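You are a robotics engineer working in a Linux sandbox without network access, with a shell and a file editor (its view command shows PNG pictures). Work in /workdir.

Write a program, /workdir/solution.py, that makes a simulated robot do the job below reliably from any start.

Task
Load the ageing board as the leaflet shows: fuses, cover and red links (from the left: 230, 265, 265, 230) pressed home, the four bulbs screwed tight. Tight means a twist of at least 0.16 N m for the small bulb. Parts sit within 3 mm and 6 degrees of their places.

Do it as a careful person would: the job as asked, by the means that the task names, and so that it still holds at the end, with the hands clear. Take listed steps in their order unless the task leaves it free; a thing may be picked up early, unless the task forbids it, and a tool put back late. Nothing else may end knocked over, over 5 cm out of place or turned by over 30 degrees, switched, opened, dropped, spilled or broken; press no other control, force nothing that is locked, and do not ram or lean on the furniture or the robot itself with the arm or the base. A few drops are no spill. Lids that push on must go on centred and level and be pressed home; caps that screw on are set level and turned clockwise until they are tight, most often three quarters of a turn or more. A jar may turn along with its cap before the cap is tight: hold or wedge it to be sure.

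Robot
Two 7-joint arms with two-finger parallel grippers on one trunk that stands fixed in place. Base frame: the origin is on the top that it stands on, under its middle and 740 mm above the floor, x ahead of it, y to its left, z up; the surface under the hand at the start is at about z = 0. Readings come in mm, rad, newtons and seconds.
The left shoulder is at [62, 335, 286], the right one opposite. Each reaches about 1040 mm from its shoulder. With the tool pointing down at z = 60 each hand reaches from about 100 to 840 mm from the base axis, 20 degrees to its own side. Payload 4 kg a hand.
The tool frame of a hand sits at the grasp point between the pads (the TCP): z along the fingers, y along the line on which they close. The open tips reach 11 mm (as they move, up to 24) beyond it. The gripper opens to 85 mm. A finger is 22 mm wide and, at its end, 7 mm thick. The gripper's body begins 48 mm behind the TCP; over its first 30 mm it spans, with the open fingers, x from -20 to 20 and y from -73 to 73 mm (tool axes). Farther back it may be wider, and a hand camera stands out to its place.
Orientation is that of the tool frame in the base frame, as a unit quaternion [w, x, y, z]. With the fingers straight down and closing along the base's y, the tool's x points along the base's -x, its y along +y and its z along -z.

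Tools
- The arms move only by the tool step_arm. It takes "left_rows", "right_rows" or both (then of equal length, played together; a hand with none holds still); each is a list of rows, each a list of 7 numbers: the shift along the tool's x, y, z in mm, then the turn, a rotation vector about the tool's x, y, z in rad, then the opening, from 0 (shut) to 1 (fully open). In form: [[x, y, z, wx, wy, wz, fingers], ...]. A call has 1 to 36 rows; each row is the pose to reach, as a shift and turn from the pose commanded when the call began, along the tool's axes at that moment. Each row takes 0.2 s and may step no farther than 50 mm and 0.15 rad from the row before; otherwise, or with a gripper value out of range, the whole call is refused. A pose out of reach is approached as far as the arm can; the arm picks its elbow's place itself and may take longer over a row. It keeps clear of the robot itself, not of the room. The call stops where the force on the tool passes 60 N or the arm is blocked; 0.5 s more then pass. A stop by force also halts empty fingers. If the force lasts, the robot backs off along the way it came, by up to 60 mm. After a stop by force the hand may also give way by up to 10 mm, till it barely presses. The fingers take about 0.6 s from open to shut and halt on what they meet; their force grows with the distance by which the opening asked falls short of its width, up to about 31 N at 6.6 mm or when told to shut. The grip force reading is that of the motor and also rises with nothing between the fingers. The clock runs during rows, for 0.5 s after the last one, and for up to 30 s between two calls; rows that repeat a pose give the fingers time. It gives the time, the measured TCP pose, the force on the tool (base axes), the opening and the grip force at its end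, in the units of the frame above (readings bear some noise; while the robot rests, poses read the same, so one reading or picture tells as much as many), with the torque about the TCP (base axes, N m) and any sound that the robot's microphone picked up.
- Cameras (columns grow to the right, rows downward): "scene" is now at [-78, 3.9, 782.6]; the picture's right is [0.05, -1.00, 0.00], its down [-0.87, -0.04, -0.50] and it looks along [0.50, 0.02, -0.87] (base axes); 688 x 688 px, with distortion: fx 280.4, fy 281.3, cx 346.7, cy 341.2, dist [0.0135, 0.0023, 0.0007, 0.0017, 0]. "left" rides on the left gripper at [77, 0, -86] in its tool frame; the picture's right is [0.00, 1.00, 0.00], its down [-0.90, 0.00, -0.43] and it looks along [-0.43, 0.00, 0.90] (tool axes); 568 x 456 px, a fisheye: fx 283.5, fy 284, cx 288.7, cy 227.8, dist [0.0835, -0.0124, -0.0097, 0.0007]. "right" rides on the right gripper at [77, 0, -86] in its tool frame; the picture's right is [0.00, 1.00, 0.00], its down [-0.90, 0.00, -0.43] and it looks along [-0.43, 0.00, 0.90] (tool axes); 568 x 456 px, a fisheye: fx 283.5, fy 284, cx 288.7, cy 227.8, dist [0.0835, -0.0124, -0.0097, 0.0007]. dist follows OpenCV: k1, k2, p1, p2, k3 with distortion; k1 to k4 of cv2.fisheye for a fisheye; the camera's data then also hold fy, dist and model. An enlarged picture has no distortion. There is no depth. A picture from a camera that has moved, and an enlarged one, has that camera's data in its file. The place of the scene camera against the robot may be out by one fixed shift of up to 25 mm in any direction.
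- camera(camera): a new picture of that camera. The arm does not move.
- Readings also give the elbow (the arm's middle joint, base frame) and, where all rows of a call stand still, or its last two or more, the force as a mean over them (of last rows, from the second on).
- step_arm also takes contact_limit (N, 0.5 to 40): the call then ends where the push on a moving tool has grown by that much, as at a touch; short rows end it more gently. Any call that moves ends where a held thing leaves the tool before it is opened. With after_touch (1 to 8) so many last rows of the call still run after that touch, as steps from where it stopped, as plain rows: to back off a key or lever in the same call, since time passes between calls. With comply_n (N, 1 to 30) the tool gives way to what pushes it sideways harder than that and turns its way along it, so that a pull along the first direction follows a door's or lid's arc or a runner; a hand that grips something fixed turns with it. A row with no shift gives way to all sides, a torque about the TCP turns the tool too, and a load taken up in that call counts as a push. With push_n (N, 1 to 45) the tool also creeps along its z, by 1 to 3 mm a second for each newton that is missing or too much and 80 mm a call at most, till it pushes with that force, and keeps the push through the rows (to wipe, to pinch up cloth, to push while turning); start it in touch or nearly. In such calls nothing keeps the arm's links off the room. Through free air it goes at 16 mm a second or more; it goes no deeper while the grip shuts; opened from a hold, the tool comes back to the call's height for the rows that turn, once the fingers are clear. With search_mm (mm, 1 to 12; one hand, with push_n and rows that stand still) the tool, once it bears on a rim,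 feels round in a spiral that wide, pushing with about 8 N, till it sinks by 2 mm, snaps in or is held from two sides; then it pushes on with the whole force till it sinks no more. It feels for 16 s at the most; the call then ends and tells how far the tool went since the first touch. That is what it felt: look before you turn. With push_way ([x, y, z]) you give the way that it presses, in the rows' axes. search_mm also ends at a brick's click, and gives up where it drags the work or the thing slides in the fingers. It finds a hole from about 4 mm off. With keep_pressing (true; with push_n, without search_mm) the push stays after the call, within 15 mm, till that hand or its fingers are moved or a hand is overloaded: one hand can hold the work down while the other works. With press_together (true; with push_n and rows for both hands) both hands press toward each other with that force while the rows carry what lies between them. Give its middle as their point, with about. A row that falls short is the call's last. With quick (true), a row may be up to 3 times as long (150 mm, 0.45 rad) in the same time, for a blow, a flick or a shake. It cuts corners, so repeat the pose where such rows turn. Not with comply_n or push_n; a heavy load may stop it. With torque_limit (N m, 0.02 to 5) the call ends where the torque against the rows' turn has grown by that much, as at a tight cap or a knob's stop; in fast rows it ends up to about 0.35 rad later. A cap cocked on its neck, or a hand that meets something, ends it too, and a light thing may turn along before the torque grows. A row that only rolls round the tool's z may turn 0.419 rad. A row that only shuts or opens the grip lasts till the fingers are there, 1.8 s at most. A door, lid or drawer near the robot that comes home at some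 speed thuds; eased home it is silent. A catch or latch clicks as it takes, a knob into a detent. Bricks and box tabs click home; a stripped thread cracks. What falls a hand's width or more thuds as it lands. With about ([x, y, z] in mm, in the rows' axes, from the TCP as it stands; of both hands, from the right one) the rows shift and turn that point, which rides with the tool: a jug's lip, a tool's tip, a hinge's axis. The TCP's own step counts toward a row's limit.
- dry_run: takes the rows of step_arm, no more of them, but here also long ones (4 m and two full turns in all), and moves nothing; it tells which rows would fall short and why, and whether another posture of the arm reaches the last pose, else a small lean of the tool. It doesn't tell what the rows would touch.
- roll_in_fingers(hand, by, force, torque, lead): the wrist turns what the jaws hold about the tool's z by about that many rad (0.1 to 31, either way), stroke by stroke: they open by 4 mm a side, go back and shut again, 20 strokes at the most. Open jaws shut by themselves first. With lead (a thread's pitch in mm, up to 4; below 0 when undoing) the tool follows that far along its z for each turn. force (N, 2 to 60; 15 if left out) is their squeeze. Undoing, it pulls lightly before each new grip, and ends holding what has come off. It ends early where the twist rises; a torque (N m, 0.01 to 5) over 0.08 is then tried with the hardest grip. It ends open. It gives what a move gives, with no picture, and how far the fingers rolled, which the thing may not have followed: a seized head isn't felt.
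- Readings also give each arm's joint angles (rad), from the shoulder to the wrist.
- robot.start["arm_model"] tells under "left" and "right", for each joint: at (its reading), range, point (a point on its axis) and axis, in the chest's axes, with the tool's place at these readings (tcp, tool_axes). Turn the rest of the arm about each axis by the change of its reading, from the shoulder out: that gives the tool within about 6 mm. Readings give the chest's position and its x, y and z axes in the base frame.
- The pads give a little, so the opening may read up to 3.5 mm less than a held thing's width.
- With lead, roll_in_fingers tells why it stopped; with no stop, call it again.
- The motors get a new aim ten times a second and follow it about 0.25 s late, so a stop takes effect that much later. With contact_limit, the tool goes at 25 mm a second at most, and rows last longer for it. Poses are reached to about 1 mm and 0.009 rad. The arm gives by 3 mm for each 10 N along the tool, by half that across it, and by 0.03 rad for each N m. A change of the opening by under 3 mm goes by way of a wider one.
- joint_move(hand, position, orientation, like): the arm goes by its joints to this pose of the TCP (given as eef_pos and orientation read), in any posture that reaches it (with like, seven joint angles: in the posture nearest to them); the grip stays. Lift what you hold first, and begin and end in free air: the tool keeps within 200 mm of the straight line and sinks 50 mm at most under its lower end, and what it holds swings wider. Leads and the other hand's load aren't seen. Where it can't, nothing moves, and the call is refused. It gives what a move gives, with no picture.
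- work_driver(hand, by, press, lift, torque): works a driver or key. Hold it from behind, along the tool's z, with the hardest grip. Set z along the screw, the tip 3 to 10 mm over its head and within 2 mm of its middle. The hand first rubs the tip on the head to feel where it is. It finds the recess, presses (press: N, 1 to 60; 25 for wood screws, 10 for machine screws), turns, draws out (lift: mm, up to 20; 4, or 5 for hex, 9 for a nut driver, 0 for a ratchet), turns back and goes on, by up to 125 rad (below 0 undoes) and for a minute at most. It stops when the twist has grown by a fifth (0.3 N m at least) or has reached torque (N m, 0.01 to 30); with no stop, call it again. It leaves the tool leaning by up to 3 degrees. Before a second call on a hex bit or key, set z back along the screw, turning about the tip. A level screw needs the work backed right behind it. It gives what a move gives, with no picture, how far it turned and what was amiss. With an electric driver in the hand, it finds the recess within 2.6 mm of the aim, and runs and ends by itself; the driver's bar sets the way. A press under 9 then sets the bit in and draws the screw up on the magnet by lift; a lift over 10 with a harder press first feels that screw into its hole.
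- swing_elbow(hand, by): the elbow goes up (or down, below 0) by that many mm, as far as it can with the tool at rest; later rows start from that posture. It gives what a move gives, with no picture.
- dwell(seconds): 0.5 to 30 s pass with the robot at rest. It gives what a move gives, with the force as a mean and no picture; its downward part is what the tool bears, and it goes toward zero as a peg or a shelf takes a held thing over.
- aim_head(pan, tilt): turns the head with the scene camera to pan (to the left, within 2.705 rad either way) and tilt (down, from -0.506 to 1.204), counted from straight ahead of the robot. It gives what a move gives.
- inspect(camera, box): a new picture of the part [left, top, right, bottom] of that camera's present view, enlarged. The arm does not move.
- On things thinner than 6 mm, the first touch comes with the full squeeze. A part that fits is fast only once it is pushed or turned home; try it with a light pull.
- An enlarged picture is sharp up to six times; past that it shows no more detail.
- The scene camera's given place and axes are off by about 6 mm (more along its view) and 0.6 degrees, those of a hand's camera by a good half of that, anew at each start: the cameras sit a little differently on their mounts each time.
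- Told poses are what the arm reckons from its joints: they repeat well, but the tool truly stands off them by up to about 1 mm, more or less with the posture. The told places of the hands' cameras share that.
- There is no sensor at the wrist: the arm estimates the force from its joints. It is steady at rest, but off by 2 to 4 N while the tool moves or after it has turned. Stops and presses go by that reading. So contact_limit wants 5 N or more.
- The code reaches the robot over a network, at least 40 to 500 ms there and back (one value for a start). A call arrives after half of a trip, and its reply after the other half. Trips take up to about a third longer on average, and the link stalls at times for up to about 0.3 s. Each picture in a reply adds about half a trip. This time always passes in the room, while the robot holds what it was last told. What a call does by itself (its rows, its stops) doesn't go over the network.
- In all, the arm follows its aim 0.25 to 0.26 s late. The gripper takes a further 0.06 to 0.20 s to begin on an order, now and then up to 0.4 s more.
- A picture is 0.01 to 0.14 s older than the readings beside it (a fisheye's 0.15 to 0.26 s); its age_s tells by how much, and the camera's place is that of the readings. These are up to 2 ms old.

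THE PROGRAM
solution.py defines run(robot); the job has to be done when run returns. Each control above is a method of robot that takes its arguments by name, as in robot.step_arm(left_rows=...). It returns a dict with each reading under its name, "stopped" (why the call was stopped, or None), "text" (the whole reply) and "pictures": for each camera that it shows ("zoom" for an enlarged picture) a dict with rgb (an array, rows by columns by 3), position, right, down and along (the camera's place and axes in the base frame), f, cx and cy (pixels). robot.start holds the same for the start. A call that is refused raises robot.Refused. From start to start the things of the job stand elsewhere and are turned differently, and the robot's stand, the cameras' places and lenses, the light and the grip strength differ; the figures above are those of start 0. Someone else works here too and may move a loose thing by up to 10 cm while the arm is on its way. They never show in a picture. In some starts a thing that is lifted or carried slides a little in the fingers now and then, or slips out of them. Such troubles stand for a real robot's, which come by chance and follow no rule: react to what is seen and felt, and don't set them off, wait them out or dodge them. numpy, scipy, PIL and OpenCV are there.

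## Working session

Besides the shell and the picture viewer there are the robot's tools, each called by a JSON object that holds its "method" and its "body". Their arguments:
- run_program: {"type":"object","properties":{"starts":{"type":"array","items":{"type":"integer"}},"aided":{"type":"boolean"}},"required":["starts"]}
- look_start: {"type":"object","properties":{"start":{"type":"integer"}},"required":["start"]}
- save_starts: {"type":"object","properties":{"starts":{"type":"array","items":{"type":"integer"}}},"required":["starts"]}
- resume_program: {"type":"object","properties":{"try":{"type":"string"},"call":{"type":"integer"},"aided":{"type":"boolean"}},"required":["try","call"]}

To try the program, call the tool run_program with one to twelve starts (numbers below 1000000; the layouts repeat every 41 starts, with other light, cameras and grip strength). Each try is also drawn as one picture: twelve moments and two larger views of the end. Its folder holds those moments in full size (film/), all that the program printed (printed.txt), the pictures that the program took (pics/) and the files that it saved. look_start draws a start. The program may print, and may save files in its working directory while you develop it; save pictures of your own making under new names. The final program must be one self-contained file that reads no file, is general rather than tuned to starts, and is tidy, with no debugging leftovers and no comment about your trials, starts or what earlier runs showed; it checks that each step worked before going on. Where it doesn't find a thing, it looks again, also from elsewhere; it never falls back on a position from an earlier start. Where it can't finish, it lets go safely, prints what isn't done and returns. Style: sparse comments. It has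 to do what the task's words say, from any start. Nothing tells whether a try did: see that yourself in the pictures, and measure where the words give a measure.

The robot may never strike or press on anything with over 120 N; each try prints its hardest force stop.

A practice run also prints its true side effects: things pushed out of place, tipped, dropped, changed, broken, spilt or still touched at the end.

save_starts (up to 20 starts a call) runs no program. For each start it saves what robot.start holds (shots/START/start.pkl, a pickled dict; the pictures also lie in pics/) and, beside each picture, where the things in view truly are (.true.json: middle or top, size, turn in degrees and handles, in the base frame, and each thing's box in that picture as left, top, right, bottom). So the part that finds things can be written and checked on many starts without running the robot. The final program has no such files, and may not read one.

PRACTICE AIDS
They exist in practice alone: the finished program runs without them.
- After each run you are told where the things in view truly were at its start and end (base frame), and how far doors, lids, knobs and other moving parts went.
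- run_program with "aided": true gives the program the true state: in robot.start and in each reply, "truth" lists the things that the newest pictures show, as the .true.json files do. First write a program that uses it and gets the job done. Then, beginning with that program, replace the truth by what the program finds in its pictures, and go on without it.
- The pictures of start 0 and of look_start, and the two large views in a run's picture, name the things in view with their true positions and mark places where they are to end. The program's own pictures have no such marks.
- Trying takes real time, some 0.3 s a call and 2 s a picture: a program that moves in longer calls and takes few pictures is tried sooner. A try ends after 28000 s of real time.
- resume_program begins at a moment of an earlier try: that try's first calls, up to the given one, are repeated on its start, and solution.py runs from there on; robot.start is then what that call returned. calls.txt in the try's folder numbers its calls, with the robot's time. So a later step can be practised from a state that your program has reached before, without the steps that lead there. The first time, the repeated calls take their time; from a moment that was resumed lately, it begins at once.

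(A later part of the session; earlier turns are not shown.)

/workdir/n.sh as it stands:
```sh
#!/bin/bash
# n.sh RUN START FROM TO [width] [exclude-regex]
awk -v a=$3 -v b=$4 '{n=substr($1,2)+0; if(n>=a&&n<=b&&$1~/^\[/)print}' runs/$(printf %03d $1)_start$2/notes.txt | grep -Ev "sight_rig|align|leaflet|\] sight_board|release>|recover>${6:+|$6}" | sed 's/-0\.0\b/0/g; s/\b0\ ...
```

```bash
cd /workdir && cat src/e_parts.py
```

```text
# ---------------------------------------------------------------- parts

def turns(axis, degrees):
    return turn(axis, np.array(degrees) * DEG)


def pairs(A, B):
    return (A[:, None] @ B).reshape(-1, 4, 4)


def both_ways(*values):
    return sorted({sign * value for value in values for sign in (-1, 1)})


# A face is where pads can bear: a frame with y along the closing line, the width, and half sizes along x and z.
Face = collections.namedtuple("Face", "pose width half")
# A grip's tool is the tool's pose in the frame of the held part; its aim is that pose before the fingers shut.
GRIP = np.dtype([("tool", float, (4, 4)), ("aim", float, (4, 4)), ("width", float), ("cost", float)])


def grips_at(face, tools, aims, cost):
    """Grips from tool poses in a face's frame. They cost more the less of it either pad covers."""
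    spread = np.mgrid[-1:1:2j, -1:1:13j, -1:1:7j].reshape(3, -1).T[:, [1, 0, 2]] * [face.half[0], face.width / 2, face.half[1]]
    x, _, z = apply(inv(aims), spread).T
    covered = (ramp(11 - abs(x), 0, 2) * ramp(tip_reach(face.width) - z, 1, 4)).reshape(2, -1, len(aims)).mean(1).min(0)
    covered /= covered.max()
    found = np.recarray(len(tools), GRIP)
    found.tool, found.aim = face.pose @ tools, face.pose @ aims
    found.width, found.cost = face.width, cost + abs(x.mean(0)) / 12 + 4 * (1 - covered) ** 3 + barred(covered < 0.13)
    return found


def neat_grips(face, pitches, offsets, depths, cost=0):
    """Grips with the face's middle offset from the middle of the pads and at a depth from their tips."""
    way, pitch, offset, depth = np.array([*itertools.product((0, 180), both_ways(*pitches), both_ways(*offsets), depths)]).T
    tools = turns(Z, way) @ DOWN @ turns(Y, pitch) @ shift(np.c_[offset, 0 * way, depth - tip_reach(face.width)])
    return grips_at(face, tools, tools, cost)


def rough_grips(face, twins, pose, draws):
    """Grips of all sorts for a part at a pose, also such as push and turn it as they shut.
    Each is made from a row of ten numbers between -1 and 1."""
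    roll, way, u, v, lean, offset, depth = draws.T[:7]
    side, skew, tilt = 2.5 * draws.T[7:10] ** 3
    twin, own = twins[np.int32((roll + 1) * 0.499 * len(twins))], turns(Z, 180 * (way > 0)) @ DOWN
    up, tips = (pose @ twin @ face.pose @ own)[:, 2], shift(tip_reach(face.width) * Z)
    tools = (own @ shift(np.c_[u * face.half[0], 0 * u, v * face.half[1]])
             @ turn(Y, np.arctan2(-up[:, 0], -up[:, 2]) + 1.25 * lean)
             @ shift(np.c_[9 * offset, 0 * u, 4 + 2.5 * depth]) @ inv(tips))
    askew = turn((pose @ twin @ face.pose @ tools)[:, 2, :3], 12 * DEG * skew) @ turns(X, 7 * tilt)
    aims = tools @ tips @ shift(np.outer(2.5 * side, Y)) @ askew @ inv(tips)
    found = grips_at(face, tools, aims, 1 + 0.3 * (side ** 2 + skew ** 2 + tilt ** 2))
    found.aim = twin @ found.aim
    return found


def joined(*sets):
    return np.concatenate(sets).view(np.recarray)


# A part's frame is at the middle of its coloured piece, with the rig's axes once the part is seated.
# rests: how it may lie on the bench; steady: those of them in which it stays when put down;
# holders: where it can be parked upright; twins: turns that leave it the same; entry, lodge and brought: heights
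# over its seat at which it meets the board, at which it is let go, and down to which the fingers need room.

class Fuse:
    name, colour, girth, entry, lodge, brought = "fuse", staticmethod(redness), (1.5, 4.6), 11, 6, 11
    outline = np.concatenate([rotate(turn(X, 90 * DEG), fuse_outline()[:, :3]), fuse_outline()[:, 3:4],
                              rotate(turn(X, 90 * DEG), fuse_outline()[:, 4:])], 1)
    solids = [solid(turn(X, 90 * DEG), [0, 0, 19], 5.15)]
    core = skin([box(-1.5, 1.5, -0.3, 0.3, 3.6, 4.4)], 1)
    rests = shift(5.2 * Z) @ turns(X, [0])
    steady, holders = [0], []
    twins = turns(Y, both_ways(0, 7, 15, 25, 35, 45))
    faces = Face(turns(Z, 0), 38, (3.5, 3.5)), Face(turns(Z, 90), 10.3, (19, 0))
    grips = joined(neat_grips(faces[0], [0], (0, 3, 6, 9), (3.9, 3, 2, 1)),
                   neat_grips(faces[1], (0, 10, 20, 30, 40, 55), (0, 4, 7), (4.2, 3.3, 2.4), 0.5))
    seats = [[0, y, 46] for y in CHANNELS]


class Cover:
    name, colour, girth, entry, lodge, brought = "cover", staticmethod(tawniness), (3.6, 11), 21, 0, 0
    outline = block_outline([0, 0, 0], [5, 22, 7], 2.3, YELLOW, 3)
    solids = [box(-5, 5, -22, 22, -7, 7), box(-19, 19, -153, 153, -33, -7)]
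    core = skin([box(-2, 2, -18, 18, -3, 4)], 4)
    rests = np.array([shift(33 * Z), shift(19 * Z) @ turns(Y, 90), shift(8 * Z) @ turns(Y, 137)])
    steady, holders = [0, 1, 2], []
    twins = turns(Z, [0])
    faces = (Face(turns(Z, 90), 10, (20, 5)), Face(turns(Z, 0), 44, (3, 5)),
             *(Face(shift([x, 0, -20]) @ turns(Y, roll) @ turns(Z, 90), width, (20, half)) for x, roll, width, half in
               ((0, 0, 38, 11), (0, 34, 46, 3), (0, -34, 46, 3), (-15, 90, 26, 2), (15, -90, 26, 2))))
    grips = joined(neat_grips(faces[0], (0, 10, 20, 30, 40), (0, 4, 7), (5, 3.5, 2)),
                   neat_grips(faces[1], (0, 15, 30, 45, 60), (0, 4, 7), (5, 3.5, 2), 1))
    seats = [[0, 0, 65]]


class Link:
    name, colour, girth, entry, lodge, brought = "link", staticmethod(redness), (4.2, 17), 14, 0, 0
    outline = block_outline([0, 0, 0], [6.5, 15, 12], 1.8, RED, 3)
    solids = [box(-6.5, 6.5, -15, 15, -12, 12), post(0, -9.5, 2, -26, -12), post(0, 9.5, 2, -26, -12)]
    core = skin([box(-4, 4, -12, 12, -9, 9)], 4)
    rests = np.array([shift(26 * Z), shift(6.5 * Z) @ turn(Y, 90 * DEG), shift(15 * Z) @ turn(X, 90 * DEG)])
    steady, holders = [1, 2], [[x, y, 33] for x in (-70, -20) for y in (-312, -248)]
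    twins = turns(Z, [0])
    faces = (Face(turns(Z, 90), 13, (13, 10)), Face(turns(Z, 0), 30, (5, 10)),
             Face(shift(-7 * Z) @ turns(X, 90) @ turns(Y, 90), 38, (9.5, 1)), Face(shift(-19 * Z), 23, (0, 6)))
    grips = joined(neat_grips(faces[0], (0, 10, 20, *range(30, 61, 5)), (0, 6, 12, 16), (9, 5, 1, -3)),
                   neat_grips(faces[1], (0, 15, *range(30, 61, 5)), (0, 4, 7, 10), (7, 5, 3, 0, -4), 0.5))
    seats = [[BAR_X, y + {230: 9.5, 265: -9.5}[volts], 59] for y, volts in zip(CHANNELS, VOLTS)]


class Bulb:
    name, colour, girth, entry, lodge, brought = "bulb", staticmethod(creaminess), (9, 30), 25, 8.5, 8.5
    outline = np.vstack([lathe_outline([(15, -35), (22.5, -14), (22.5, 14), (21.3, 18.5), (18, 22), (12, 23.8), (0, 24)], PALE, 5),
                         lathe_outline([(13, -52), (13, -37)], PALE, 5)])
    solids = [post(0, 0, *size) for size in ((22.5, -15, 20), (19, -26, 24), (16, -34, -26), (13.3, -55, -34), (6, -61, -55))]
    core = skin([post(0, 0, 17, 8, 16), post(0, 0, 9, 8, 19)], 4)
    rests = np.array([shift(61 * Z), shift(22.5 * Z) @ turns(Y, -90), shift(50 * Z) @ turns(Y, -40)])
    steady, holders = [0, 1], []
    twins = turns(Z, range(0, 180, 15))
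    faces = Face(turns(Z, 0), 45, (0, 14)), Face(shift(-44 * Z), 26.4, (0, 8))
    grips = joined(neat_grips(faces[0], [0], [0], (13, 6)), neat_grips(faces[0], (15, 30, 45, 60), (0, 7), (13, 7, 2), 0.5))
    seats = [[SOCKET_X, y, 99.5] for y in CHANNELS]


KINDS = Fuse, Cover, Link, Bulb
COVER_BODY = block_outline([0, 0, -20], [19, 153, 13], 0, PALE, 12)


def figure(kind):
    """A kind's outline along with its fainter edges."""
    return np.vstack([kind.outline, COVER_BODY]) if kind is Cover else kind.outline


class Part:
    def __init__(self, kind, pose, agree=1.0, sure=False):
        self.kind, self.pose, self.agree, self.sure = kind, pose, agree, sure

    @property
    def solids(self):
        return placed(self.pose, self.kind.solids)


def spots(kind, view, colour):
    """Middles of patches that have a colour and about a kind's size."""
    mask = np.uint8(view.tinted(colour) > 0.5)
    depth, patches = cv2.distanceTransform(mask, cv2.DIST_L2, 5), cv2.connectedComponents(mask)[1]
    for _ in range(120):
        _, radius, _, peak = cv2.minMaxLoc(depth)
        if radius < 1.3:
            break
        spent = cv2.floodFill(np.uint8(depth > 0.7 * radius), None, peak, 2, flags=8)[1]
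        ridge = np.argwhere(spent == 2)[:, ::-1]
        for pixel in [peak, *ridge[::len(ridge) // 20 + 1].tolist()]:
            cv2.circle(spent, pixel, int(1.2 * radius + 1), 2, -1)
        depth[(spent == 2) & (patches == patches[peak[::-1]])] = 0
        grain = view.grain(view.at_height(ridge.mean(0), pos(kind.rests)[:, 2].mean()))
        if kind.girth[0] < radius * grain < kind.girth[1] and (kind is not Cover or 15 < norm(np.ptp(ridge, 0)) * grain < 55):
            yield ridge.mean(0)


def search(kind, views, view, pixel, solids):
    """Poses near a pixel's ray that look like the kind: one bred from each of its ways of resting."""
    random, trust, size = np.random.default_rng(0), 1 if len(views) > 1 else 0.3, np.mean(kind.girth)
    for rest, free in [(kind.rests[0], 0), *[(rest, trust) for rest in kind.rests]]:
        floors = np.array([0, 6, 12, 20, 32, 38, 46, 58, 64])
        middles = view.at_height(pixel, floors + rest[2, 3])
        floors = floors[(distance(middles, solids) > kind.girth[0]) & ~hidden(middles, view.eye, solids)]
        poses = pairs(shift(np.outer([*floors[:2 * len(views)], 0], Z)), turns(Z, range(0, 360, 10))) @ rest
        middles = apply(poses, kind.core.mean(0))
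        poses = shift(view.at_height(pixel, middles[:, 2]) - middles) @ poses
        for scale in (1, 1, 0.7, 0.5, 0.3, 0.15):
            scores = likeness(figure(kind), poses, views, 0.6 + 0.15 * size * scale)
            if scores.max() < 0.6 - 0.35 * scale:
                break
            poses = np.resize(poses[np.argsort(-scores)[:int(20 * scale)]], (300, 4, 4))
            change = random.normal(size=(300, 6)) * [1, 1, trust, free, free, 1] * scale * np.linspace(0, 1, 300)[:, None]
            poses = frame((turn(0.3 * change[:, 3:]) @ poses)[:, :3, :3], pos(poses) + (1 + 0.25 * size) * change[:, :3])
        else:
            yield poses[0]


def measure(kind, guess, views, solids):
    """Fits a part to its views: in one of its ways of resting where that suits them."""
    trust = 1 if len(views) > 1 else 0.3
    pose = fit(figure(kind), guess, views, (3, 2, 1.2), [3, 3, 3 * trust, 0.1 * trust, 0.1 * trust, 0.1], solids)[0]
    if kind is Link:
        pose = max((pose, pose @ turn(Y, np.pi)), key=lambda way: pins_shown(way, views, solids))
    if kind is Fuse:
        pose = pose @ turn(Y, np.arctan2(pose[2, 0], pose[2, 2]))
    if kind is Bulb:
        pose = pose @ turn(Z, np.arctan2(pose[2, 1], pose[2, 0]))
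    free = rested(kind, pose, views, solids, trust)
    rest = max(pairs(kind.rests[:2 if kind is Bulb else 3], turns(Z, (0, 180))), key=lambda rest: dot(rest[2, :3], pose[2, :3]))
    if dot(rest[2, :3], pose[2, :3]) < np.cos(25 * DEG):
        return free
    pose = frame((swing(rotate(pose, rest[2, :3]), Z) @ pose)[:3, :3], pos(pose))
    pose = fit(figure(kind), pose, views, (3, 2, 1.2), [3, 3, 3 * trust, 0, 0, 0.1], solids)[0]
    flat = rested(kind, pose, views, solids, trust)
    favour = balanced(flat, solids) * (0.1 if kind is Fuse else 0.04)
    return flat if flat.agree + favour > free.agree or angle_between(pose, free.pose) < 3 * DEG else free


def balanced(part, solids):
    """Whether a part is borne on all sides of its middle."""
    points = skin(part.solids, 4)
    borne = points[distance(points, solids) < 2] - pos(part.pose)
    return (borne @ compass(8).T).max(0, initial=-9).min() > -3


def rested(kind, pose, views, solids, trust):
    """The part set down on what is under it, rated by how well it then suits the pictures and the solids."""
    points = skin(placed(pose, kind.solids), 4)
    gaps = distance(points, solids)
    under = gaps[distance(points + 0.1 * Z, solids) > gaps + 0.08].min(initial=9)
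    if abs(under) < 3.5:
        sight = sum(unit(view.eye - pos(pose)) for view in views)
        pose = shift(-under * sight / sight[2]) @ pose
    pose, agree = fit(kind.outline, pose, views, (1.5, 1.2), [1, 1, 0, 0, 0, 0.03], solids)
    points = skin(placed(pose, kind.solids), 4)
    sunk = -distance(skin(placed(pose, kind.solids[0]), 4), solids).min()
    fault = max(trust * distance(points, solids).min(), -trust * points[:, 2].min(), np.sqrt(trust) * sunk)
    agree = agree * ramp(np.array([filling(kind, pose, view, solids) for view in views]), 0.45, 0.85)
    if kind is Cover:
        body = np.nan_to_num(fit(COVER_BODY, pose, views, (2, 1.2), [1, 1, 1, 0.01, 0.01, 0.01], solids)[1])
        share = 0.65 * np.nanmax([0.5, *(filling(kind, pose, view, solids, goldenness) for view in views)])
        agree = ramp(agree, 0.2, 0.5) * (share * agree + (1 - share) * ramp(body, 0.3, 0.85))
    shown = agree[np.isfinite(agree)]
    return Part(kind, pose, shown.sum() / max(len(shown), 1) - 0.4 * ramp(fault, 2, 7), len(shown) > 1)


def filling(kind, pose, view, solids, colour=None):
    """The share of a part's middle that has its colour; not a number where most of it is hidden."""
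    core = apply(pose, kind.core)
    seen = view.sees(core, solids)
    return view.colours(core[seen], view.tinted(colour or kind.colour)).mean() if seen.mean() > 0.4 else np.nan


def pins_shown(pose, views, solids):
    """Evidence that a link's pins are where a pose puts them."""
    pins = apply(pose, [[0, y, z] for y in (-9.5, 9.5) for z in range(-24, -13)])
    shown = np.mean([yellowness(view.colours(pins)) for view in views])
    return shown + 0.6 * pose[2, 2] ** 3 + 0.3 * min(distance(skin(placed(pose, Link.solids[1:]), 6), solids).min() + 2, 0)


def detect(views, solids, wanted):
    """The parts that views of one place show, where wanted says so."""
    parts = []
    looks = (Link, redness), (Fuse, redness), (Cover, goldenness), (Cover, tawniness), (Bulb, creaminess)
    for (kind, colour), view in itertools.product(looks, views):
        for pixel in spots(kind, view, colour):
            point = view.at_height(pixel, pos(kind.rests)[:, 2].mean())
            taken = [s for part in parts for s in part.solids]
            if (not wanted(kind, view, point) or not view.sees(view.at_height(pixel[None], 65), solids)[0]
                    or hidden(view.at_height(pixel[None], 0), view.eye, [part.solids[0] for part in parts])[0]):
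                continue
            best = None
            for guess in search(kind, views, view, pixel, solids):
                part = measure(kind, guess, views, solids + taken)
                if part.agree > (best.agree + 0.04 if best else 0.6):
                    best = part
                    if part.agree > 0.94:
                        break
            parts += [best] if best else []
    return parts
```

```bash
cd /workdir && cat src/f_arm.py src/g_bench.py
```

```text
# ---------------------------------------------------------------- arms

UPPER_ARM, FOREARM, WRIST = 420.8, 314.3, 309.5
WIDE = 85.3
GIVE = 0.4  # mm by which the arm yields to a newton


def cheapest(costs, extra, limit=240, batch=16, patience=np.inf):
    """Index and amount of the lowest costs + extra(indices), with as few calls of extra as may be."""
    order, best, since = np.argsort(costs)[:limit], (None, np.inf), np.inf
    for first in range(0, len(order), batch):
        some = order[first:first + batch]
        some = some[costs[some] < best[1]]
        if not len(some) or first > since + patience:
            break
        totals = costs[some] + extra(some)
        if totals.min() < best[1]:
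            best, since = (some[totals.argmin()], totals.min()), first
    return best


def angle_between(A, B):
    return np.arccos(np.clip(((A[..., :3, :3] * B[..., :3, :3]).sum((-1, -2)) - 1) / 2, -1, 1))


@functools.lru_cache(None)
def hand_skin(gap):
    """Points on the hand, and the room that each is to keep."""
    groups = [(skin(pads(gap), 4.5), 0), (skin(knuckles(gap), 9), 1), (skin(HAND, 24), 5)]
    return np.vstack([points for points, _ in groups]), np.concatenate([[room] * len(points) for points, room in groups])


class Robot:
    """The robot's controls, with its latest readings and what it has heard."""

    def __init__(self, robot):
        self.robot, self.start, self.readings, self.heard = robot, robot.start, dict(robot.start), ""

    def call(self, control, **arguments):
        try:
            reply = getattr(self.robot, control)(**arguments)
        except self.robot.Refused as refusal:
            raise Setback(f"{control} was refused: {refusal}")
        self.readings.update(reply)
        self.heard += reply.get("heard") or ""
        return reply

    def picture(self, camera, wide=None, target=None, span=None):
        """A new picture: the whole view, or span mm around a target of the view wide."""
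        if target is None:
            return self.call("camera", camera=camera)["pictures"][camera]
        half = int(np.clip(span / 2 / wide.grain(target), 50, 200))
        u, v = np.clip(wide.project(target), half, wide.size - half).astype(int).tolist()
        return self.call("inspect", camera=camera, box=[u - half, v - half, u + half, v + half])["pictures"]["zoom"]


class Arm:
    def __init__(self, robot, name):
        self.robot, self.name, self.side = robot, name, 1 if name == "left" else -1
        joints = robot.start["arm_model"][name]["point"]
        self.shoulder = np.add(robot.start["chest position"], [*joints[0][:2], joints[1][2]])
        self.lens = robot.start["pictures"][name]
        self.mount, self.mount_error = inv(self.pose) @ told_pose(self.lens), np.zeros(6)
        self.calibrated, self.blue, self.opening, self.balks = False, 1, WIDE, []

    def reading(self, what):
        return self.robot.readings[f"{self.name}_{what}"]

    @property
    def pose(self):
        return frame(Rotation.from_quat(np.roll(self.reading("orientation"), -1)).as_matrix(), self.reading("eef_pos"))

    @property
    def gap(self):
        return self.reading("finger_gap")

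    def polar(self, T):
        """Bearing and radius of the wrist about the base, height of the TCP, lean (two numbers) and spin."""
        wrist = pos(T) - WRIST * T[..., :3, 2] - self.shoulder
        bearing = np.arctan2(wrist[..., 1], wrist[..., 0])
        own = turn(Z, -bearing) @ T
        lean = swing(-Z, own[..., :3, 2])
        upright = inv(lean) @ own
        return np.stack([bearing, norm(wrist[..., :2]), pos(T)[..., 2], *turn_of(lean).T[:2],
                         np.arctan2(upright[..., 1, 0], upright[..., 0, 0])], -1)

    def from_polar(self, c):
        bearing, radius, height, a, b, spin = np.asarray(c, float).T
        T = turn(Z, bearing) @ turn(np.stack([a, b, 0 * a], -1)) @ turn(Z, spin + np.pi) @ DOWN
        T[..., :3, 3] = self.shoulder + radius[..., None] * heading(bearing) + WRIST * T[..., :3, 2]
        T[..., 2, 3] = height
        return T

    @property
    def polar_now(self):
        c, roll = self.polar(self.pose), -self.side * self.reading("joint angles")[6]
        if abs(c[5]) > 2:
            c[5] = roll + wrap(c[5] - roll)
        return c

    def posture(self, T):
        """Elbow and wrist for tool poses, with the elbow high."""
        wrist = pos(T) - WRIST * T[..., :3, 2]
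        way, span = unit(wrist - self.shoulder), norm(wrist - self.shoulder)[..., None]
        along = np.clip((UPPER_ARM ** 2 - FOREARM ** 2 + span ** 2) / (2 * span), 0, UPPER_ARM)
        return self.shoulder + along * way + np.sqrt(UPPER_ARM ** 2 - along ** 2) * unit(Z - way * way[..., 2:]), wrist

    def strain(self, T):
        """How awkward tool poses are for the arm; infinite out of reach."""
        elbow, wrist = self.posture(T)
        bearing, _, _, a, b, spin = self.polar(T).T
        span, fore, tool = norm(wrist - self.shoulder), unit(wrist - elbow), T[..., :3, 2]
        bend = np.arccos(np.clip(dot(fore, tool), -1, 1))
        across = np.cross(Z, heading(bearing))
        hinge = np.cross(fore, tool)
        back = dot(hinge, across)
        hinge = hinge + 0.35 * across
        roll = np.arctan2(dot(hinge, T[..., :3, 0]), -dot(hinge, T[..., :3, 1]))
        roll = np.maximum(abs(spin), abs(roll))
        forward, inward = dot(elbow - self.shoulder, heading(bearing)) / UPPER_ARM, -self.side * bearing
        cost = (3 * ramp(span, 310, 255) + 2 * ramp(span, 640, 715) + 4 * ramp(roll, 1.2, 2.6) ** 2.5 + ramp(bend, 1.5, 1.9)
                + 3 * ramp(back, 0.35, 0.05) + 1.5 * np.hypot(a, b) + 2 * ramp(inward, 1.2, 2) + 3 * ramp(forward, 0.3, 0.03))
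        cost = cost + barred((span < 255) | (span > 715) | (forward < 0.03) | (roll > 2.6) | (bend > 1.9) | (back < 0.05)
                             | (inward > 1.7) | (inward < -2.5))
        return cost + sum(5 * ((norm(pos(T) - pos(balk)) < 50) & (angle_between(T, balk) < 0.25)) for balk in self.balks)

    def effort(self, T):
        change = abs(self.polar(T) - self.polar_now)
        return np.maximum(change[..., 3:].sum(-1), norm(pos(T) - pos(self.pose)) / 330)

    def column(self):
        x, y, z = self.shoulder
        return [post(x, y, 48, 0, z - 70), post(x, y, 72, z - 70, z + 50)]

    def limbs(self, T=None):
        elbow, T = (np.array(self.reading("elbow")), self.pose) if T is None else (self.posture(T)[0], T)
        return [rod(self.shoulder, elbow, 62), rod(elbow, apply(T, -WRIST * Z), 55), *placed(T, HAND),
                *placed(T @ inv(self.pose), self.fingers())]

    def fingers(self):
        gap = min(self.gap, WIDE)
        return placed(self.pose, pads(gap) + knuckles(gap) + HAND[:1])

    def room(self, T, gap, solids, load=(), far=25):
        """For tool poses, the least spare room between solids and the hand, its load or the forearm."""
        points, kept = hand_skin(round(gap))
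        room = (distance(apply(T, points), solids, far + 8) - kept).min(-1)
        if len(load):
            room = np.minimum(room, distance(apply(T, load), solids, far).min(-1))
        return np.minimum(room, self.elbow_room(T, solids, far))

    def elbow_room(self, T, solids, far):
        return distance(np.linspace(*self.posture(T), 8, axis=-2), solids, far + 65).min(-1) - 65

    def rows(self, poses):
        steps = inv(self.pose) @ poses
        return np.c_[pos(steps), turn_of(steps), np.full(len(steps), min(self.opening / WIDE, 1))].tolist()

    def send(self, rows, **options):
        reply = self.robot.call("step_arm", **{f"{self.name}_rows": rows}, **options)
        if "left the tool" in (reply["stopped"] or ""):
            raise Setback("it slipped out of the fingers")
        return reply

    def follow(self, poses, **options):
        """Moves through close-set poses, with a soft start and end. Gives the last reply."""
        length = np.r_[0, np.cumsum(np.maximum(norm(np.diff(pos(poses), axis=0)) / 44, angle_between(poses[1:], poses[:-1]) / 0.135))]
        count = int(length[-1]) + 3
        pace = np.minimum(1, np.minimum(np.arange(count) + 1, count - np.arange(count)) / 3 + 0.01)
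        left = poses[np.minimum(np.searchsorted(length, np.cumsum(pace) / pace.sum() * length[-1]), len(poses) - 1)]
        left[-1] = poses[-1]
        while True:
            count = min(36, (np.maximum.accumulate(angle_between(left, self.pose)) < 2.7).sum())
            reply = self.send(self.rows(left[:count]), **options)
            short = norm(pos(left[count - 1]) - pos(self.pose)) > 10 or angle_between(left[count - 1], self.pose) > 0.06
            if short and not reply["stopped"] and "out of reach" in reply["text"]:
                self.balks.append(poses[-1])
                raise Setback("the arm fell short")
            left = left[count - 1:]
            if reply["stopped"] or len(left) == 1:
                return reply

    def glide(self, goal, **options):
        """Moves in a straight line. Gives why it was stopped, if it was."""
        step, share = inv(self.pose) @ goal, np.linspace(0, 1, 400)[:, None]
        return self.follow(self.pose @ shift(share * pos(step)) @ turn(share * turn_of(step)), **options)["stopped"]

    def settle(self, goal, exact=None):
        """Corrects the pose till it is close to the goal, and closer still along the direction exact."""
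        for _ in range(2 if exact is None else 7):
            off = pos(goal) - pos(self.pose)
            if norm(off) < 0.9 and angle_between(goal, self.pose) < 0.015 and (exact is None or abs(dot(off, exact)) < 0.35):
                return
            self.glide(goal)

    def ease(self, goal, force):
        """Moves gently till it touches. Gives how far from the goal that was."""
        for limit in (force, force + 3):
            if norm(pos(goal) - pos(self.pose)) > 1.5 and not self.glide(goal, contact_limit=limit):
                break
        return norm(pos(goal) - pos(self.pose))

    def travel(self, goal, solids, load=()):
        """Moves round the base to a goal, on the lowest way that clears the solids."""
        if self.twisted:
            self.untwist()
        start, end, ways = self.polar_now, self.polar(goal), []
        heights = 0, 110, 150, 190, 240, 300, 360, 420, 480
        for height, step, radius, upright, swerve in itertools.product(heights, (0, 150, 500), (0, 340, 450), (False, True), (0, 0.7)):
            corners = np.array([start, start, start, end, end, end])
            corners[1:5, 2] = np.maximum(corners[1:5, 2], np.minimum(height, [step, height, height, step]))
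            corners[2:4, 0] += np.clip((end[0] - start[0]) / 2, -swerve, swerve) * np.array([1, -1])
            if radius:
                corners[2:4, 1] = radius
            if upright:
                corners[2:4, 3:5] = 0
            ways.append(corners)

        def poses(corners, count):
            return self.from_polar(np.linspace(corners[:-1], corners[1:], count, axis=1).reshape(-1, 6))

        def crowding(indices):
            way = poses(ways[indices[0]], 60)
            gone = np.r_[0, np.cumsum(norm(np.diff(pos(way), axis=0)) + 120 * angle_between(way[1:], way[:-1]))]
            some = np.unique(gone // 18, return_index=True)[1]
            wanted = np.minimum(20, np.minimum(ends[0] + 0.25 * gone, ends[1] + 0.25 * (gone[-1] - gone)) - 3)
            return np.array([60 * max((wanted[some] - self.room(way[some], self.gap, solids, load)).max(), 0)])

        ends = self.room(np.array([self.pose, goal]), self.gap, solids, load)
        lengths = norm(np.diff(ways, axis=1) * [400, 1, 1, 300, 300, 300]).sum(1)
        lengths += 60 * np.minimum(self.strain(self.from_polar(np.vstack(ways))), 25).reshape(-1, 6).sum(1)
        if norm((pos(goal) - pos(self.pose))[:2]) > 100:  # stay over things that may have been moved
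            lengths += 3 * np.maximum(150 - np.array(ways)[:, 1:5, 2], 0).sum(1)
        index, cost = cheapest(lengths, crowding, len(ways), 1)
        if cost - lengths[index] > 60 * 20:
            self.balks.append(goal)
            raise Setback("there is no clear way")
        stopped = self.follow(poses(ways[index], 1500))["stopped"]
        if stopped:
            self.balks.append(goal)
            raise Setback(stopped)
        if self.sag > 50:
            self.robot.call("swing_elbow", hand=self.name, by=float(self.sag))

    @property
    def sag(self):
        return self.posture(self.pose)[0][2] - self.reading("elbow")[2]

    @property
    def twisted(self):
        joints = self.reading("joint angles")
        return self.sag > 90 or joints[1] < -0.05 or max(abs(joints[2]), abs(joints[4])) > 2 or joints[5] < -0.2

    def untwist(self):
        """Rises and returns by the joints to the posture with a high elbow."""
        with contextlib.suppress(Setback):
            self.glide(above(self.pose, max(370 - pos(self.pose)[2], 0)))
        bearing = self.side * float(np.clip(self.side * self.polar(self.pose)[0], -0.3, 2))
        rest = self.from_polar([bearing, 400, 400, 0, 0, 0])
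        self.robot.call("joint_move", hand=self.name, position=pos(rest).tolist(), like=[-self.side * bearing, 0.3, 0, 1.3, 0, 1.5, 0],
                        orientation=np.roll(Rotation.from_matrix(rest[:3, :3]).as_quat(), 1).tolist())

    def grip(self, opening):
        if opening != self.opening:
            self.opening, bearing = opening, np.clip(self.reading("contact_force")[2] - 3, 0, 30)
            self.send(self.rows(above(self.pose, GIVE * bearing)[None]))

    def press(self, force, **options):
        """Pushes straight down with a force."""
        way = (-self.pose[2, :3]).tolist()
        return self.send(self.rows(self.pose[None]) * 8, push_n=force, push_way=way, **options)

    def camera(self, tool, error=None):
        return tool @ self.mount @ twist(self.mount_error if error is None else error)

    def look(self, target=None, span=None):
        time.sleep(0.5)  # pictures lag behind the readings
        picture = self.robot.picture(self.name, View(self.lens, self.camera(self.pose), []), target, span)
        tool = frame((told_pose(picture) @ inv(self.mount))[:3, :3], pos(self.pose))
        return View(picture, self.camera(tool), self.fingers(), self.blue, tool)


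# ---------------------------------------------------------------- the bench

LEANS = np.vstack([np.eye(4)[None], *[turn(compass(8), a * DEG) for a in (15, 30, 45)]])
POSTURES = (LEANS[:, None] @ turn(Z, np.arange(16) * np.pi / 8) @ DOWN).reshape(-1, 4, 4)
SIGHTS = unit([[a, b, 1] for a in (0, -0.22, -0.45) for b in (-0.4, 0, 0.4)])


class Bench:
    """What is known of the bench, and the looking that finds it out."""

    def __init__(self, robot):
        self.robot = robot
        self.arms = [Arm(robot, "left"), Arm(robot, "right")]
        self.trunk = [*MAST, *self.arms[0].column(), *self.arms[1].column()]
        self.active, self.rig, self.leaflet = self.arms[1], None, None
        self.scene_lens, self.scene_error, self.scene_blue = robot.start["pictures"]["scene"], np.eye(4), 1
        self.loose, self.seated, self.unseen, self.ghosts = [], [], [], []

    def fixtures(self):
        solids = self.trunk[:]
        for pose, shape in ((self.rig, RIG + SURROUNDS), (self.leaflet, LEAFLET)):
            if pose is not None:
                solids.extend(placed(pose, shape))
        return solids + [s for part in self.seated for s in part.solids]

    def solids(self, arm=None, but=None):
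        parts = [s for part in self.loose if part is not but for s in part.solids]
        return self.fixtures() + parts + (self.other(arm).limbs() if arm else [])

    def vacant(self, kind):
        taken = [apply(inv(self.rig), pos(part.pose)) for part in self.seated if part.kind is kind]
        return [seat for seat in kind.seats if all(norm(seat - other) > 15 for other in taken)]

    def count(self, kind):
        return sum(part.kind is kind for part in self.loose)

    def other(self, arm):
        return self.arms[arm is self.arms[0]]

    def rest(self, arm):
        rests = arm.from_polar([[bearing * arm.side, 450, 370, 0, 0, 0] for bearing in np.linspace(0.3, 2.1, 19)])
        if self.rig is not None:
            rests = rests[np.minimum.accumulate(distance(pos(rests), placed(self.rig, SIDE_WALL), 200)) > 150]
        return rests[-1]

    def park(self, arm):
        if norm(pos(self.rest(arm)) - pos(arm.pose)) > 60:
            arm.travel(self.rest(arm), self.solids(arm))

    def obstacles(self, arm, but):
        """The solids that an arm has to mind once the other is parked."""
        other = self.other(arm)
        return self.solids(but=but) + other.limbs(self.rest(other))

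    def take_turn(self, arm):
        """Clears the bench for one arm, and makes its camera fit to measure with."""
        self.park(self.other(arm))
        self.active = arm
        if not arm.calibrated:
            self.calibrate(arm)

    def scene(self, target=None, span=None):
        picture = self.robot.picture("scene", View(self.scene_lens, self.scene_error @ told_pose(self.scene_lens), []), target, span)
        return View(picture, self.scene_error @ told_pose(picture), [s for arm in self.arms for s in arm.limbs()], self.scene_blue)

    def viewpoint(self, arm, target, away, solids, earlier=(), slant=0.38, spin=None):
        """The best tool pose from which the camera sees a target, from another side than in the earlier views."""
        sights = rotate(POSTURES, SIGHTS)
        places = target - away * sights - rotate(POSTURES, pos(arm.mount))[:, None]
        poses, sights = frame(POSTURES[:, None, :3, :3], places).reshape(-1, 4, 4), sights.reshape(-1, 3)
        ring = target + 12 * compass(8) + 3 * Z

        def hindrance(some):
            room = arm.room(poses[some], WIDE, solids)
            return barred(room < 8) + ramp(room, 25, 8) + [8 * hidden(ring, target - away * sights[k], solids).mean() for k in some]

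        costs = arm.strain(poses) + 0.5 * arm.effort(poses) + 4 * abs(norm(sights[:, :2]) - slant)
        costs += sum(12 * np.maximum(0.72 - norm(sights - unit(target - view.eye)), 0) for view in earlier)
        if spin is not None:
            costs += 6 * abs(arm.polar(poses)[:, 5] - spin)
        index, _ = cheapest(costs, hindrance, limit=640)
        if index is None:
            raise Setback("the camera cannot be brought there")
        return poses[index]

    def calibrate(self, arm):
        """Finds the rig's pose and the camera's true place on the hand from three views."""
        spots = apply(self.rig, [[0, y, 45] for y in (-200, -100, 0, 60)])
        target = spots[(abs(norm(spots - arm.shoulder) - 520) + [150, 50, 0, 20]).argmin()]
        views, rigs = [], []
        for spin in (-1.4, 0, 1.4):
            solids = self.solids(arm) + [*placed(self.rig, box(-300, 300, -500, 600, 0, 95))]
            arm.travel(self.viewpoint(arm, target, 250, solids, views, spin=spin * arm.side), solids)
            view = arm.look(target, 300)
            rig, agree = sight_rig(view, rigs[-1] if rigs else self.rig, self.trunk)
            if agree > 0.4:
                views, rigs, self.rig = views + [view], rigs + [rig], level(rig)
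        if len(views) < 2:
            raise Setback("the board is not seen by the hand's camera")
        self.rig, arm.mount_error = align(arm, views, rigs)
        arm.calibrated, arm.blue = True, np.median([white_balance([view], rig) for view, rig in zip(views, rigs)])

    def find_rig(self):
        """The rig's pose as the scene camera sees it, with a wide and a close view."""
        pan, tilt = self.robot.start["head pan, tilt"]
        for aside in (0.4, -0.4, 0):
            wide = self.scene()
            self.scene_lens = wide.picture
            for guess in rig_guesses(wide, self.trunk)[:14]:
                view = self.scene(apply(guess, -80 * Y), 620)
                seen, agree = sight_rig(view, guess, self.trunk)
                if agree > 0.55:
                    return seen, wide, view
            self.robot.call("aim_head", pan=pan + aside, tilt=tilt)
        raise Setback("the board is not seen")

    def orient(self):
        """Finds the rig and the leaflet, and ties the scene camera to the arms."""
        self.arms[0].glide(above(self.arms[0].pose, 370 - pos(self.arms[0].pose)[2]))
        self.park(self.arms[0])
        seen, wide, view = self.find_rig()
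        self.scene_blue = white_balance([view], seen)
        self.rig, self.leaflet = level(seen), find_leaflet(wide, seen, self.fixtures())[0]
        self.take_turn(min(self.arms, key=lambda arm: norm(apply(self.rig, -280 * Y) - arm.shoulder)))
        self.scene_error = self.rig @ inv(seen) @ self.scene_error
        self.leaflet = level(self.rig @ inv(seen) @ self.leaflet)

    def record(self, views, around=None):
        """Brings the list of loose parts up to date with views of one place. Gives the parts found."""
        def wanted(kind, view, point):
            foot = view.at_height(view.project(point), 0) if kind is Bulb else point
            decoys = SOCKETS + CLIPS if kind is Cover else SOCKETS if kind is Bulb and around is None else []
            decoys = [*placed(self.rig, decoys), *placed(self.leaflet, LEAFLET[:1]),
                      *(part.solids[0] for part in self.seated if part.kind is kind)]
            x, y, _ = apply(inv(self.rig), point)
            return (self.vacant(kind) and point[0] > -35 and x < 410 and -600 < y < 640
                    and (around is None or norm((point - around)[:2]) < 140) and not hidden(foot[None], view.eye, decoys)[0])

        def disproved(part):
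            return any(ghost.kind is part.kind and distance(pos(part.pose), ghost.solids) < 5 for ghost in self.ghosts)

        found = [part for part in detect(views, self.fixtures(), wanted) if part.sure or not disproved(part)]
        solids = self.fixtures() + [s for part in found for s in part.solids]
        for old in self.loose[:]:
            same = [part for part in found if part.kind is old.kind and distance(pos(old.pose), part.solids) < (3 if old.sure else 8)]
            if same and not same[0].sure and (old.sure or old.agree > same[0].agree):
                found.remove(same[0])
            elif same or any(filling(old.kind, old.pose, view, solids, old.kind is Bulb and paleness) < 0.15 for view in views):
                self.loose.remove(old)
        ranked = sorted(self.loose + found, key=lambda part: -part.agree - part.sure)
        self.loose = [part for kind in KINDS for rank, part in enumerate(p for p in ranked if p.kind is kind)
                      if rank < len(self.vacant(kind)) + (part.agree > 0.85 or kind is Fuse)]
        return found

    def inspect(self, point, away, span, earlier=(), slant=0.38, but=None):
        """A view of a point from a hand, by the arm that is better placed."""
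        first, second = sorted(self.arms, key=lambda arm: abs(norm((point - arm.shoulder)[:2]) - 430) - 130 * (arm is self.active))
        for arm in (first, second):
            try:
                pose = self.viewpoint(arm, point, away, self.obstacles(arm, but), earlier, slant)
                break
            except Setback:
                if arm is second:
                    raise
        self.take_turn(arm)
        arm.travel(pose, self.solids(arm))
        arm.grip(WIDE)
        return arm.look(point, span)

    def examine(self, part):
        """Measures a part and its neighbours from two sides, or three where doubt is left."""
        point, views = pos(part.pose), []
        for slant in (0.38, 0.38, 0.2):
            views.append(self.inspect(point, 225, 250, views, slant, part))
            if len(views) > 1:
                self.loose = [other for other in self.loose if other is not part]
                found = [other for other in self.record(views, point) if other.kind is part.kind]
                part = min(found, key=lambda other: norm(pos(other.pose) - point), default=part)
                if part.sure and part.agree > 0.8:
                    return
        if part not in self.loose:
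            self.ghosts.append(part)

    def survey(self):
        """Looks over the whole bench with the scene camera."""
        for arm in self.arms:
            self.park(arm)
        leaflet, agree = find_leaflet(self.scene(), self.rig, self.trunk)
        if agree[0] > 0.5:
            self.leaflet = level(leaflet)
        self.unseen = self.ground()
        for x, y in itertools.product((-110, 110), (-300, 20, 340)):
            self.sweep(self.scene(apply(self.rig, [x, y, 0]), 500))

    def ground(self):
        points = apply(self.rig, np.mgrid[-330:331:30, -510:481:30, 9:42:32].reshape(3, -1).T)
        free = distance(points, self.fixtures()).reshape(-1, 2) > 2
        return points[np.c_[free[:, 0], free[:, 1] & ~free[:, 0]].ravel()]

    def sweep(self, view):
        self.record([view])
        self.unseen = self.unseen[~view.sees(self.unseen, self.solids())]

    def hunt(self, enough, looks):
        """Looks with the hands' cameras where most is still unseen, till enough() holds."""
        for _ in range(looks):
            if enough():
                return
            if not len(self.unseen):
                self.unseen, self.ghosts = self.ground(), []
            spot = self.unseen[(ramp(norm(self.unseen[:, None] - self.unseen), 170, 60)).sum(1).argmax()]
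            self.unseen = self.unseen[norm(self.unseen - spot) > 70]
            try:
                self.sweep(self.inspect(spot + 30 * Z, 290, 380, slant=0))
            except Setback as why:
                print(f"could not look at {spot.round()}: {why}")
```

```bash
cd /workdir && cat g.sh; cat dev/drop.py; ls runs | tail -5; ./g.sh 20 110 0 2000 "record.*cover|PRINT|DROP |plan_st|pick gap" 200 | head -70
```

```text
#!/bin/bash
# g.sh RUN START FROM TO PATTERN [width]
./n.sh $1 $2 $3 $4 400 | grep -E "${5:-examine|record|survey|PRINT|plan_|DROP |TRAVEL}" | sed 's/\([0-9]\)\.[0-9]\([] ]\)/\1\2/g' | cut -c1-${6:-150}
MAXFAIL = 24
DROP = {}
_carry, _follow = Job.carry, Arm.follow
def carry(self, arm, goal):
    rng = DROP.setdefault('rng', np.random.default_rng(int(self.robot.start['pictures']['scene']['rgb'].sum())))
    DROP['now'] = DROP.get(self.held.kind, 0) < 1 + (self.held.kind is Bulb) and rng.random() < {Fuse: .2, Cover: .7, Link: .12, Bulb: .35}[self.held.kind]
    DROP['kind'] = self.held.kind
    try: _carry(self, arm, goal)
    finally: DROP['now'] = False
def follow(self, poses, **k):
    if not DROP.get('now'): return _follow(self, poses, **k)
    DROP['now'] = False; DROP[DROP['kind']] = DROP.get(DROP['kind'], 0) + 1
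    gone = np.r_[0, np.cumsum(norm(np.diff(pos(poses), axis=0)))]
    _follow(self, poses[:max(2, np.searchsorted(gone, gone[-1] * DROP['rng'].uniform(.1, 1)))], **k)
    note('DROP', DROP['kind'].name, six(self.pose))
    self.grip(self.gap + 12); self.grip(0)
    raise Setback('DROPPED')
Job.carry, Arm.follow = carry, follow
020_start113
020_start114
020_start61
020_start66
020_start75
[19 v11] record cover[497 513 33 0 0 -90] 1.00; bulb[250 311 62 0 0 -148] 0.97; bulb[207 404 67 0 0 -71] 0.96; bulb[344 343 64 0 0 -153] 0.98; bulb[310 490 29 -76 -64 -76] 0.72
[36 v18] plan_staging left cost 3 g2 w10 open 26 lean 2,2 to [445. 39. 5.]
[43 v19] pick gap 10 fuse[316 -175 11 0 0 -89] 0.75 hold [15 0 20 -126 -126 1]
[44 v19] DROP fuse [301 -175 114 179 -4 -2]
[46 v19] PRINT fuse: DROPPED
[60 v22] pick gap 10 fuse[296 -173 20 19 28 85] 0.82 hold [-0 0 20 127 -127 0]
[89 v27] pick gap 38 fuse[263 -273 11 0 0 31] 0.76 hold [-3 0 19 0 -180 0]
[112 v31] pick gap 10 fuse[248 -126 5 0 0 119] 0.75 hold [6 0 19 -127 -127 0]
[142 v36] pick gap 38 fuse[386 -227 11 0 0 48] 0.65 hold [0 0 19 0 -180 0]
[162 v41] record cover[497 513 33 0 0 88] 1.00S
[170 v42] pick gap 10 cover[497 513 33 0 0 88] 1.00 hold [-0 0 19 127 -127 0]
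[171 v42] DROP cover [406 271 187 -172 52 0]
[173 v42] PRINT cover: DROPPED
[179 v44] record cover[372 269 27 142 50 -75] 1.00S
[179 v44] plan_staging left cost 8 g1 w26 open 42 lean 37,11 to [568. 398. 19.]
[187 v45] pick gap 25 cover[373 268 27 142 50 -75] 1.00 hold [2 20 32 -73 -61 -61]
[196 v47] record cover[569 398 19 101 41 -101] 0.91S; bulb[589 330 22 -78 -63 -78] 0.94S
[196 v47] plan_staging left cost 6 g1 w26 open 42 lean 0,0 to [449. 459. 19.]
[204 v48] pick gap 25 cover[569 399 19 100 42 -100] 0.91 hold [0 20 32 -69 -69 -69]
[216 v51] record cover[445 428 11 116 127 -19] 0.69S; bulb[315 490 25 -66 -55 -83] 0.98S
[216 v51] plan_staging left cost 22 g1 w46 open 62 lean 18,9 to [446. 219. 8.]
[224 v52] pick gap 45 cover[446 428 11 115 127 -19] 0.69 hold [-0 11 29 -26 -27 -87]
[234 v54] record cover[447 219 8 -167 1 65] 1.00S
[234 v54] plan_staging left cost 23 g1 w46 open 62 lean 9,9 to [507. 338. 8.]
[241 v55] pick gap 45 cover[448 219 8 -167 0 65] 1.00 hold [0 11 32 -27 -25 -86]
[251 v57] record cover[510 338 8 0 137 -0] 1.00S; bulb[590 332 22 -78 -63 -78] 0.97S
[251 v57] plan_staging left cost 21 g1 w46 open 62 lean 7,9 to [508. 398. 8.]
[258 v58] pick gap 45 cover[509 337 8 0 137 -0] 1.00 hold [1 -11 31 28 -25 86]
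[268 v60] record cover[507 399 8 -141 59 55] 1.00S; bulb[589 331 22 -77 -63 -77] 0.95S
[268 v60] plan_staging left cost 21 g1 w46 open 62 lean 8,9 to [447. 339. 8.]
[275 v61] pick gap 45 cover[507 399 8 -141 59 55] 1.00 hold [0 -11 31 28 -24 86]
[284 v63] record cover[446 339 8 167 0 -65] 0.99S; bulb[589 331 22 -77 -63 -77] 0.93S
[284 v63] plan_staging left cost 22 g1 w46 open 62 lean 7,9 to [507. 338. 8.]
[293 v64] pick gap 45 cover[445 338 8 167 0 -66] 0.99 hold [0 11 31 -27 -25 -86]
[303 v66] record cover[509 337 8 1 137 -0] 1.00S; bulb[590 332 22 -77 -63 -77] 0.91S
[303 v66] plan_staging left cost 22 g1 w46 open 62 lean 9,11 to [447. 279. 8.]
[312 v67] pick gap 45 cover[508 337 8 1 137 -0] 1.00 hold [2 11 31 -30 -22 -85]
[322 v69] record cover[443 278 8 -167 0 65] 0.99S
[322 v69] plan_staging left cost 22 g1 w46 open 62 lean 9,9 to [507. 338. 8.]
[329 v70] pick gap 45 cover[443 278 8 -167 1 65] 0.99 hold [0 11 32 -28 -24 -86]
[339 v72] record cover[509 338 8 0 137 -0] 1.00S; bulb[590 332 22 -78 -63 -78] 0.92S
[339 v72] plan_staging left cost 21 g1 w46 open 62 lean 8,10 to [447. 339. 8.]
[347 v73] pick gap 46 cover[509 338 8 0 137 -0] 1.00 hold [1 11 31 -29 -24 -86]
[357 v75] record cover[445 338 8 167 1 -65] 0.99S; bulb[589 330 22 -78 -63 -78] 0.99S
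[357 v75] plan_staging left cost 22 g1 w46 open 62 lean 9,9 to [507. 338. 8.]
[364 v76] pick gap 46 cover[445 338 8 167 1 -65] 0.99 hold [1 11 30 -28 -24 -86]
[374 v78] record cover[508 336 8 2 137 -1] 1.00S; bulb[590 331 22 -77 -63 -77] 0.91S
[374 v78] plan_staging left cost 21 g1 w46 open 62 lean 6,9 to [447. 279. 8.]
[381 v79] pick gap 46 cover[507 337 8 2 137 -1] 1.00 hold [0 11 32 -28 -25 -86]
[391 v81] record cover[444 278 8 167 1 -65] 1.00S
[391 v81] plan_staging left cost 22 g1 w46 open 62 lean 9,9 to [507. 338. 8.]
[398 v82] pick gap 3 cover[443 278 8 167 1 -65] 1.00 hold [0 11 32 -27 -25 -86]
[409 v84] record cover[485 338 7 -179 0 -0] 0.94S; bulb[590 332 22 -78 -63 -78] 0.94S
[409 v84] plan_staging right cost 23 g1 w46 open 62 lean 34,16 to [446. 159. 8.]
[421 v85] pick gap 46 cover[484 336 7 -179 0 -0] 0.94 hold [-5 -11 33 16 -37 90]
[432 v87] record cover[444 161 9 -163 3 73] 0.98S
[432 v87] plan_staging left cost 22 g1 w46 open 62 lean 13,10 to [507. 338. 8.]
[440 v88] pick gap 46 cover[444 160 9 -163 4 73] 0.98 hold [1 11 31 -29 -23 -86]
[451 v90] record cover[505 337 8 0 137 -0] 1.00S; bulb[590 331 22 -77 -63 -77] 0.91S
[451 v90] plan_staging left cost 23 g1 w46 open 62 lean 7,9 to [508. 398. 8.]
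[459 v91] pick gap 45 cover[504 336 8 0 137 -0] 1.00 hold [1 -11 29 28 -24 86]
[468 v93] record cover[507 400 8 -141 60 55] 1.00S; bulb[589 331 22 -77 -63 -77] 0.93S
[468 v93] plan_staging left cost 21 g1 w46 open 62 lean 6,9 to [447. 339. 8.]
[475 v94] pick gap 46 cover[507 400 8 -141 60 55] 1.00 hold [0 -11 31 27 -25 86]
[484 v96] record cover[445 338 8 167 2 -65] 0.99S; bulb[589 331 22 -78 -63 -78] 0.93S
[484 v96] plan_staging left cost 22 g1 w46 open 62 lean 9,10 to [507. 338. 8.]
[491 v97] pick gap 46 cover[445 337 8 167 2 -65] 0.99 hold [1 11 31 -29 -23 -85]
[501 v99] record cover[510 338 8 2 137 -1] 1.00S; bulb[590 332 22 -77 -63 -77] 0.92S
[501 v99] plan_staging left cost 22 g1 w46 open 62 lean 8,9 to [447. 339. 8.]
[509 v100] pick gap 46 cover[509 337 8 2 137 -1] 1.00 hold [0 11 32 -28 -24 -86]
```

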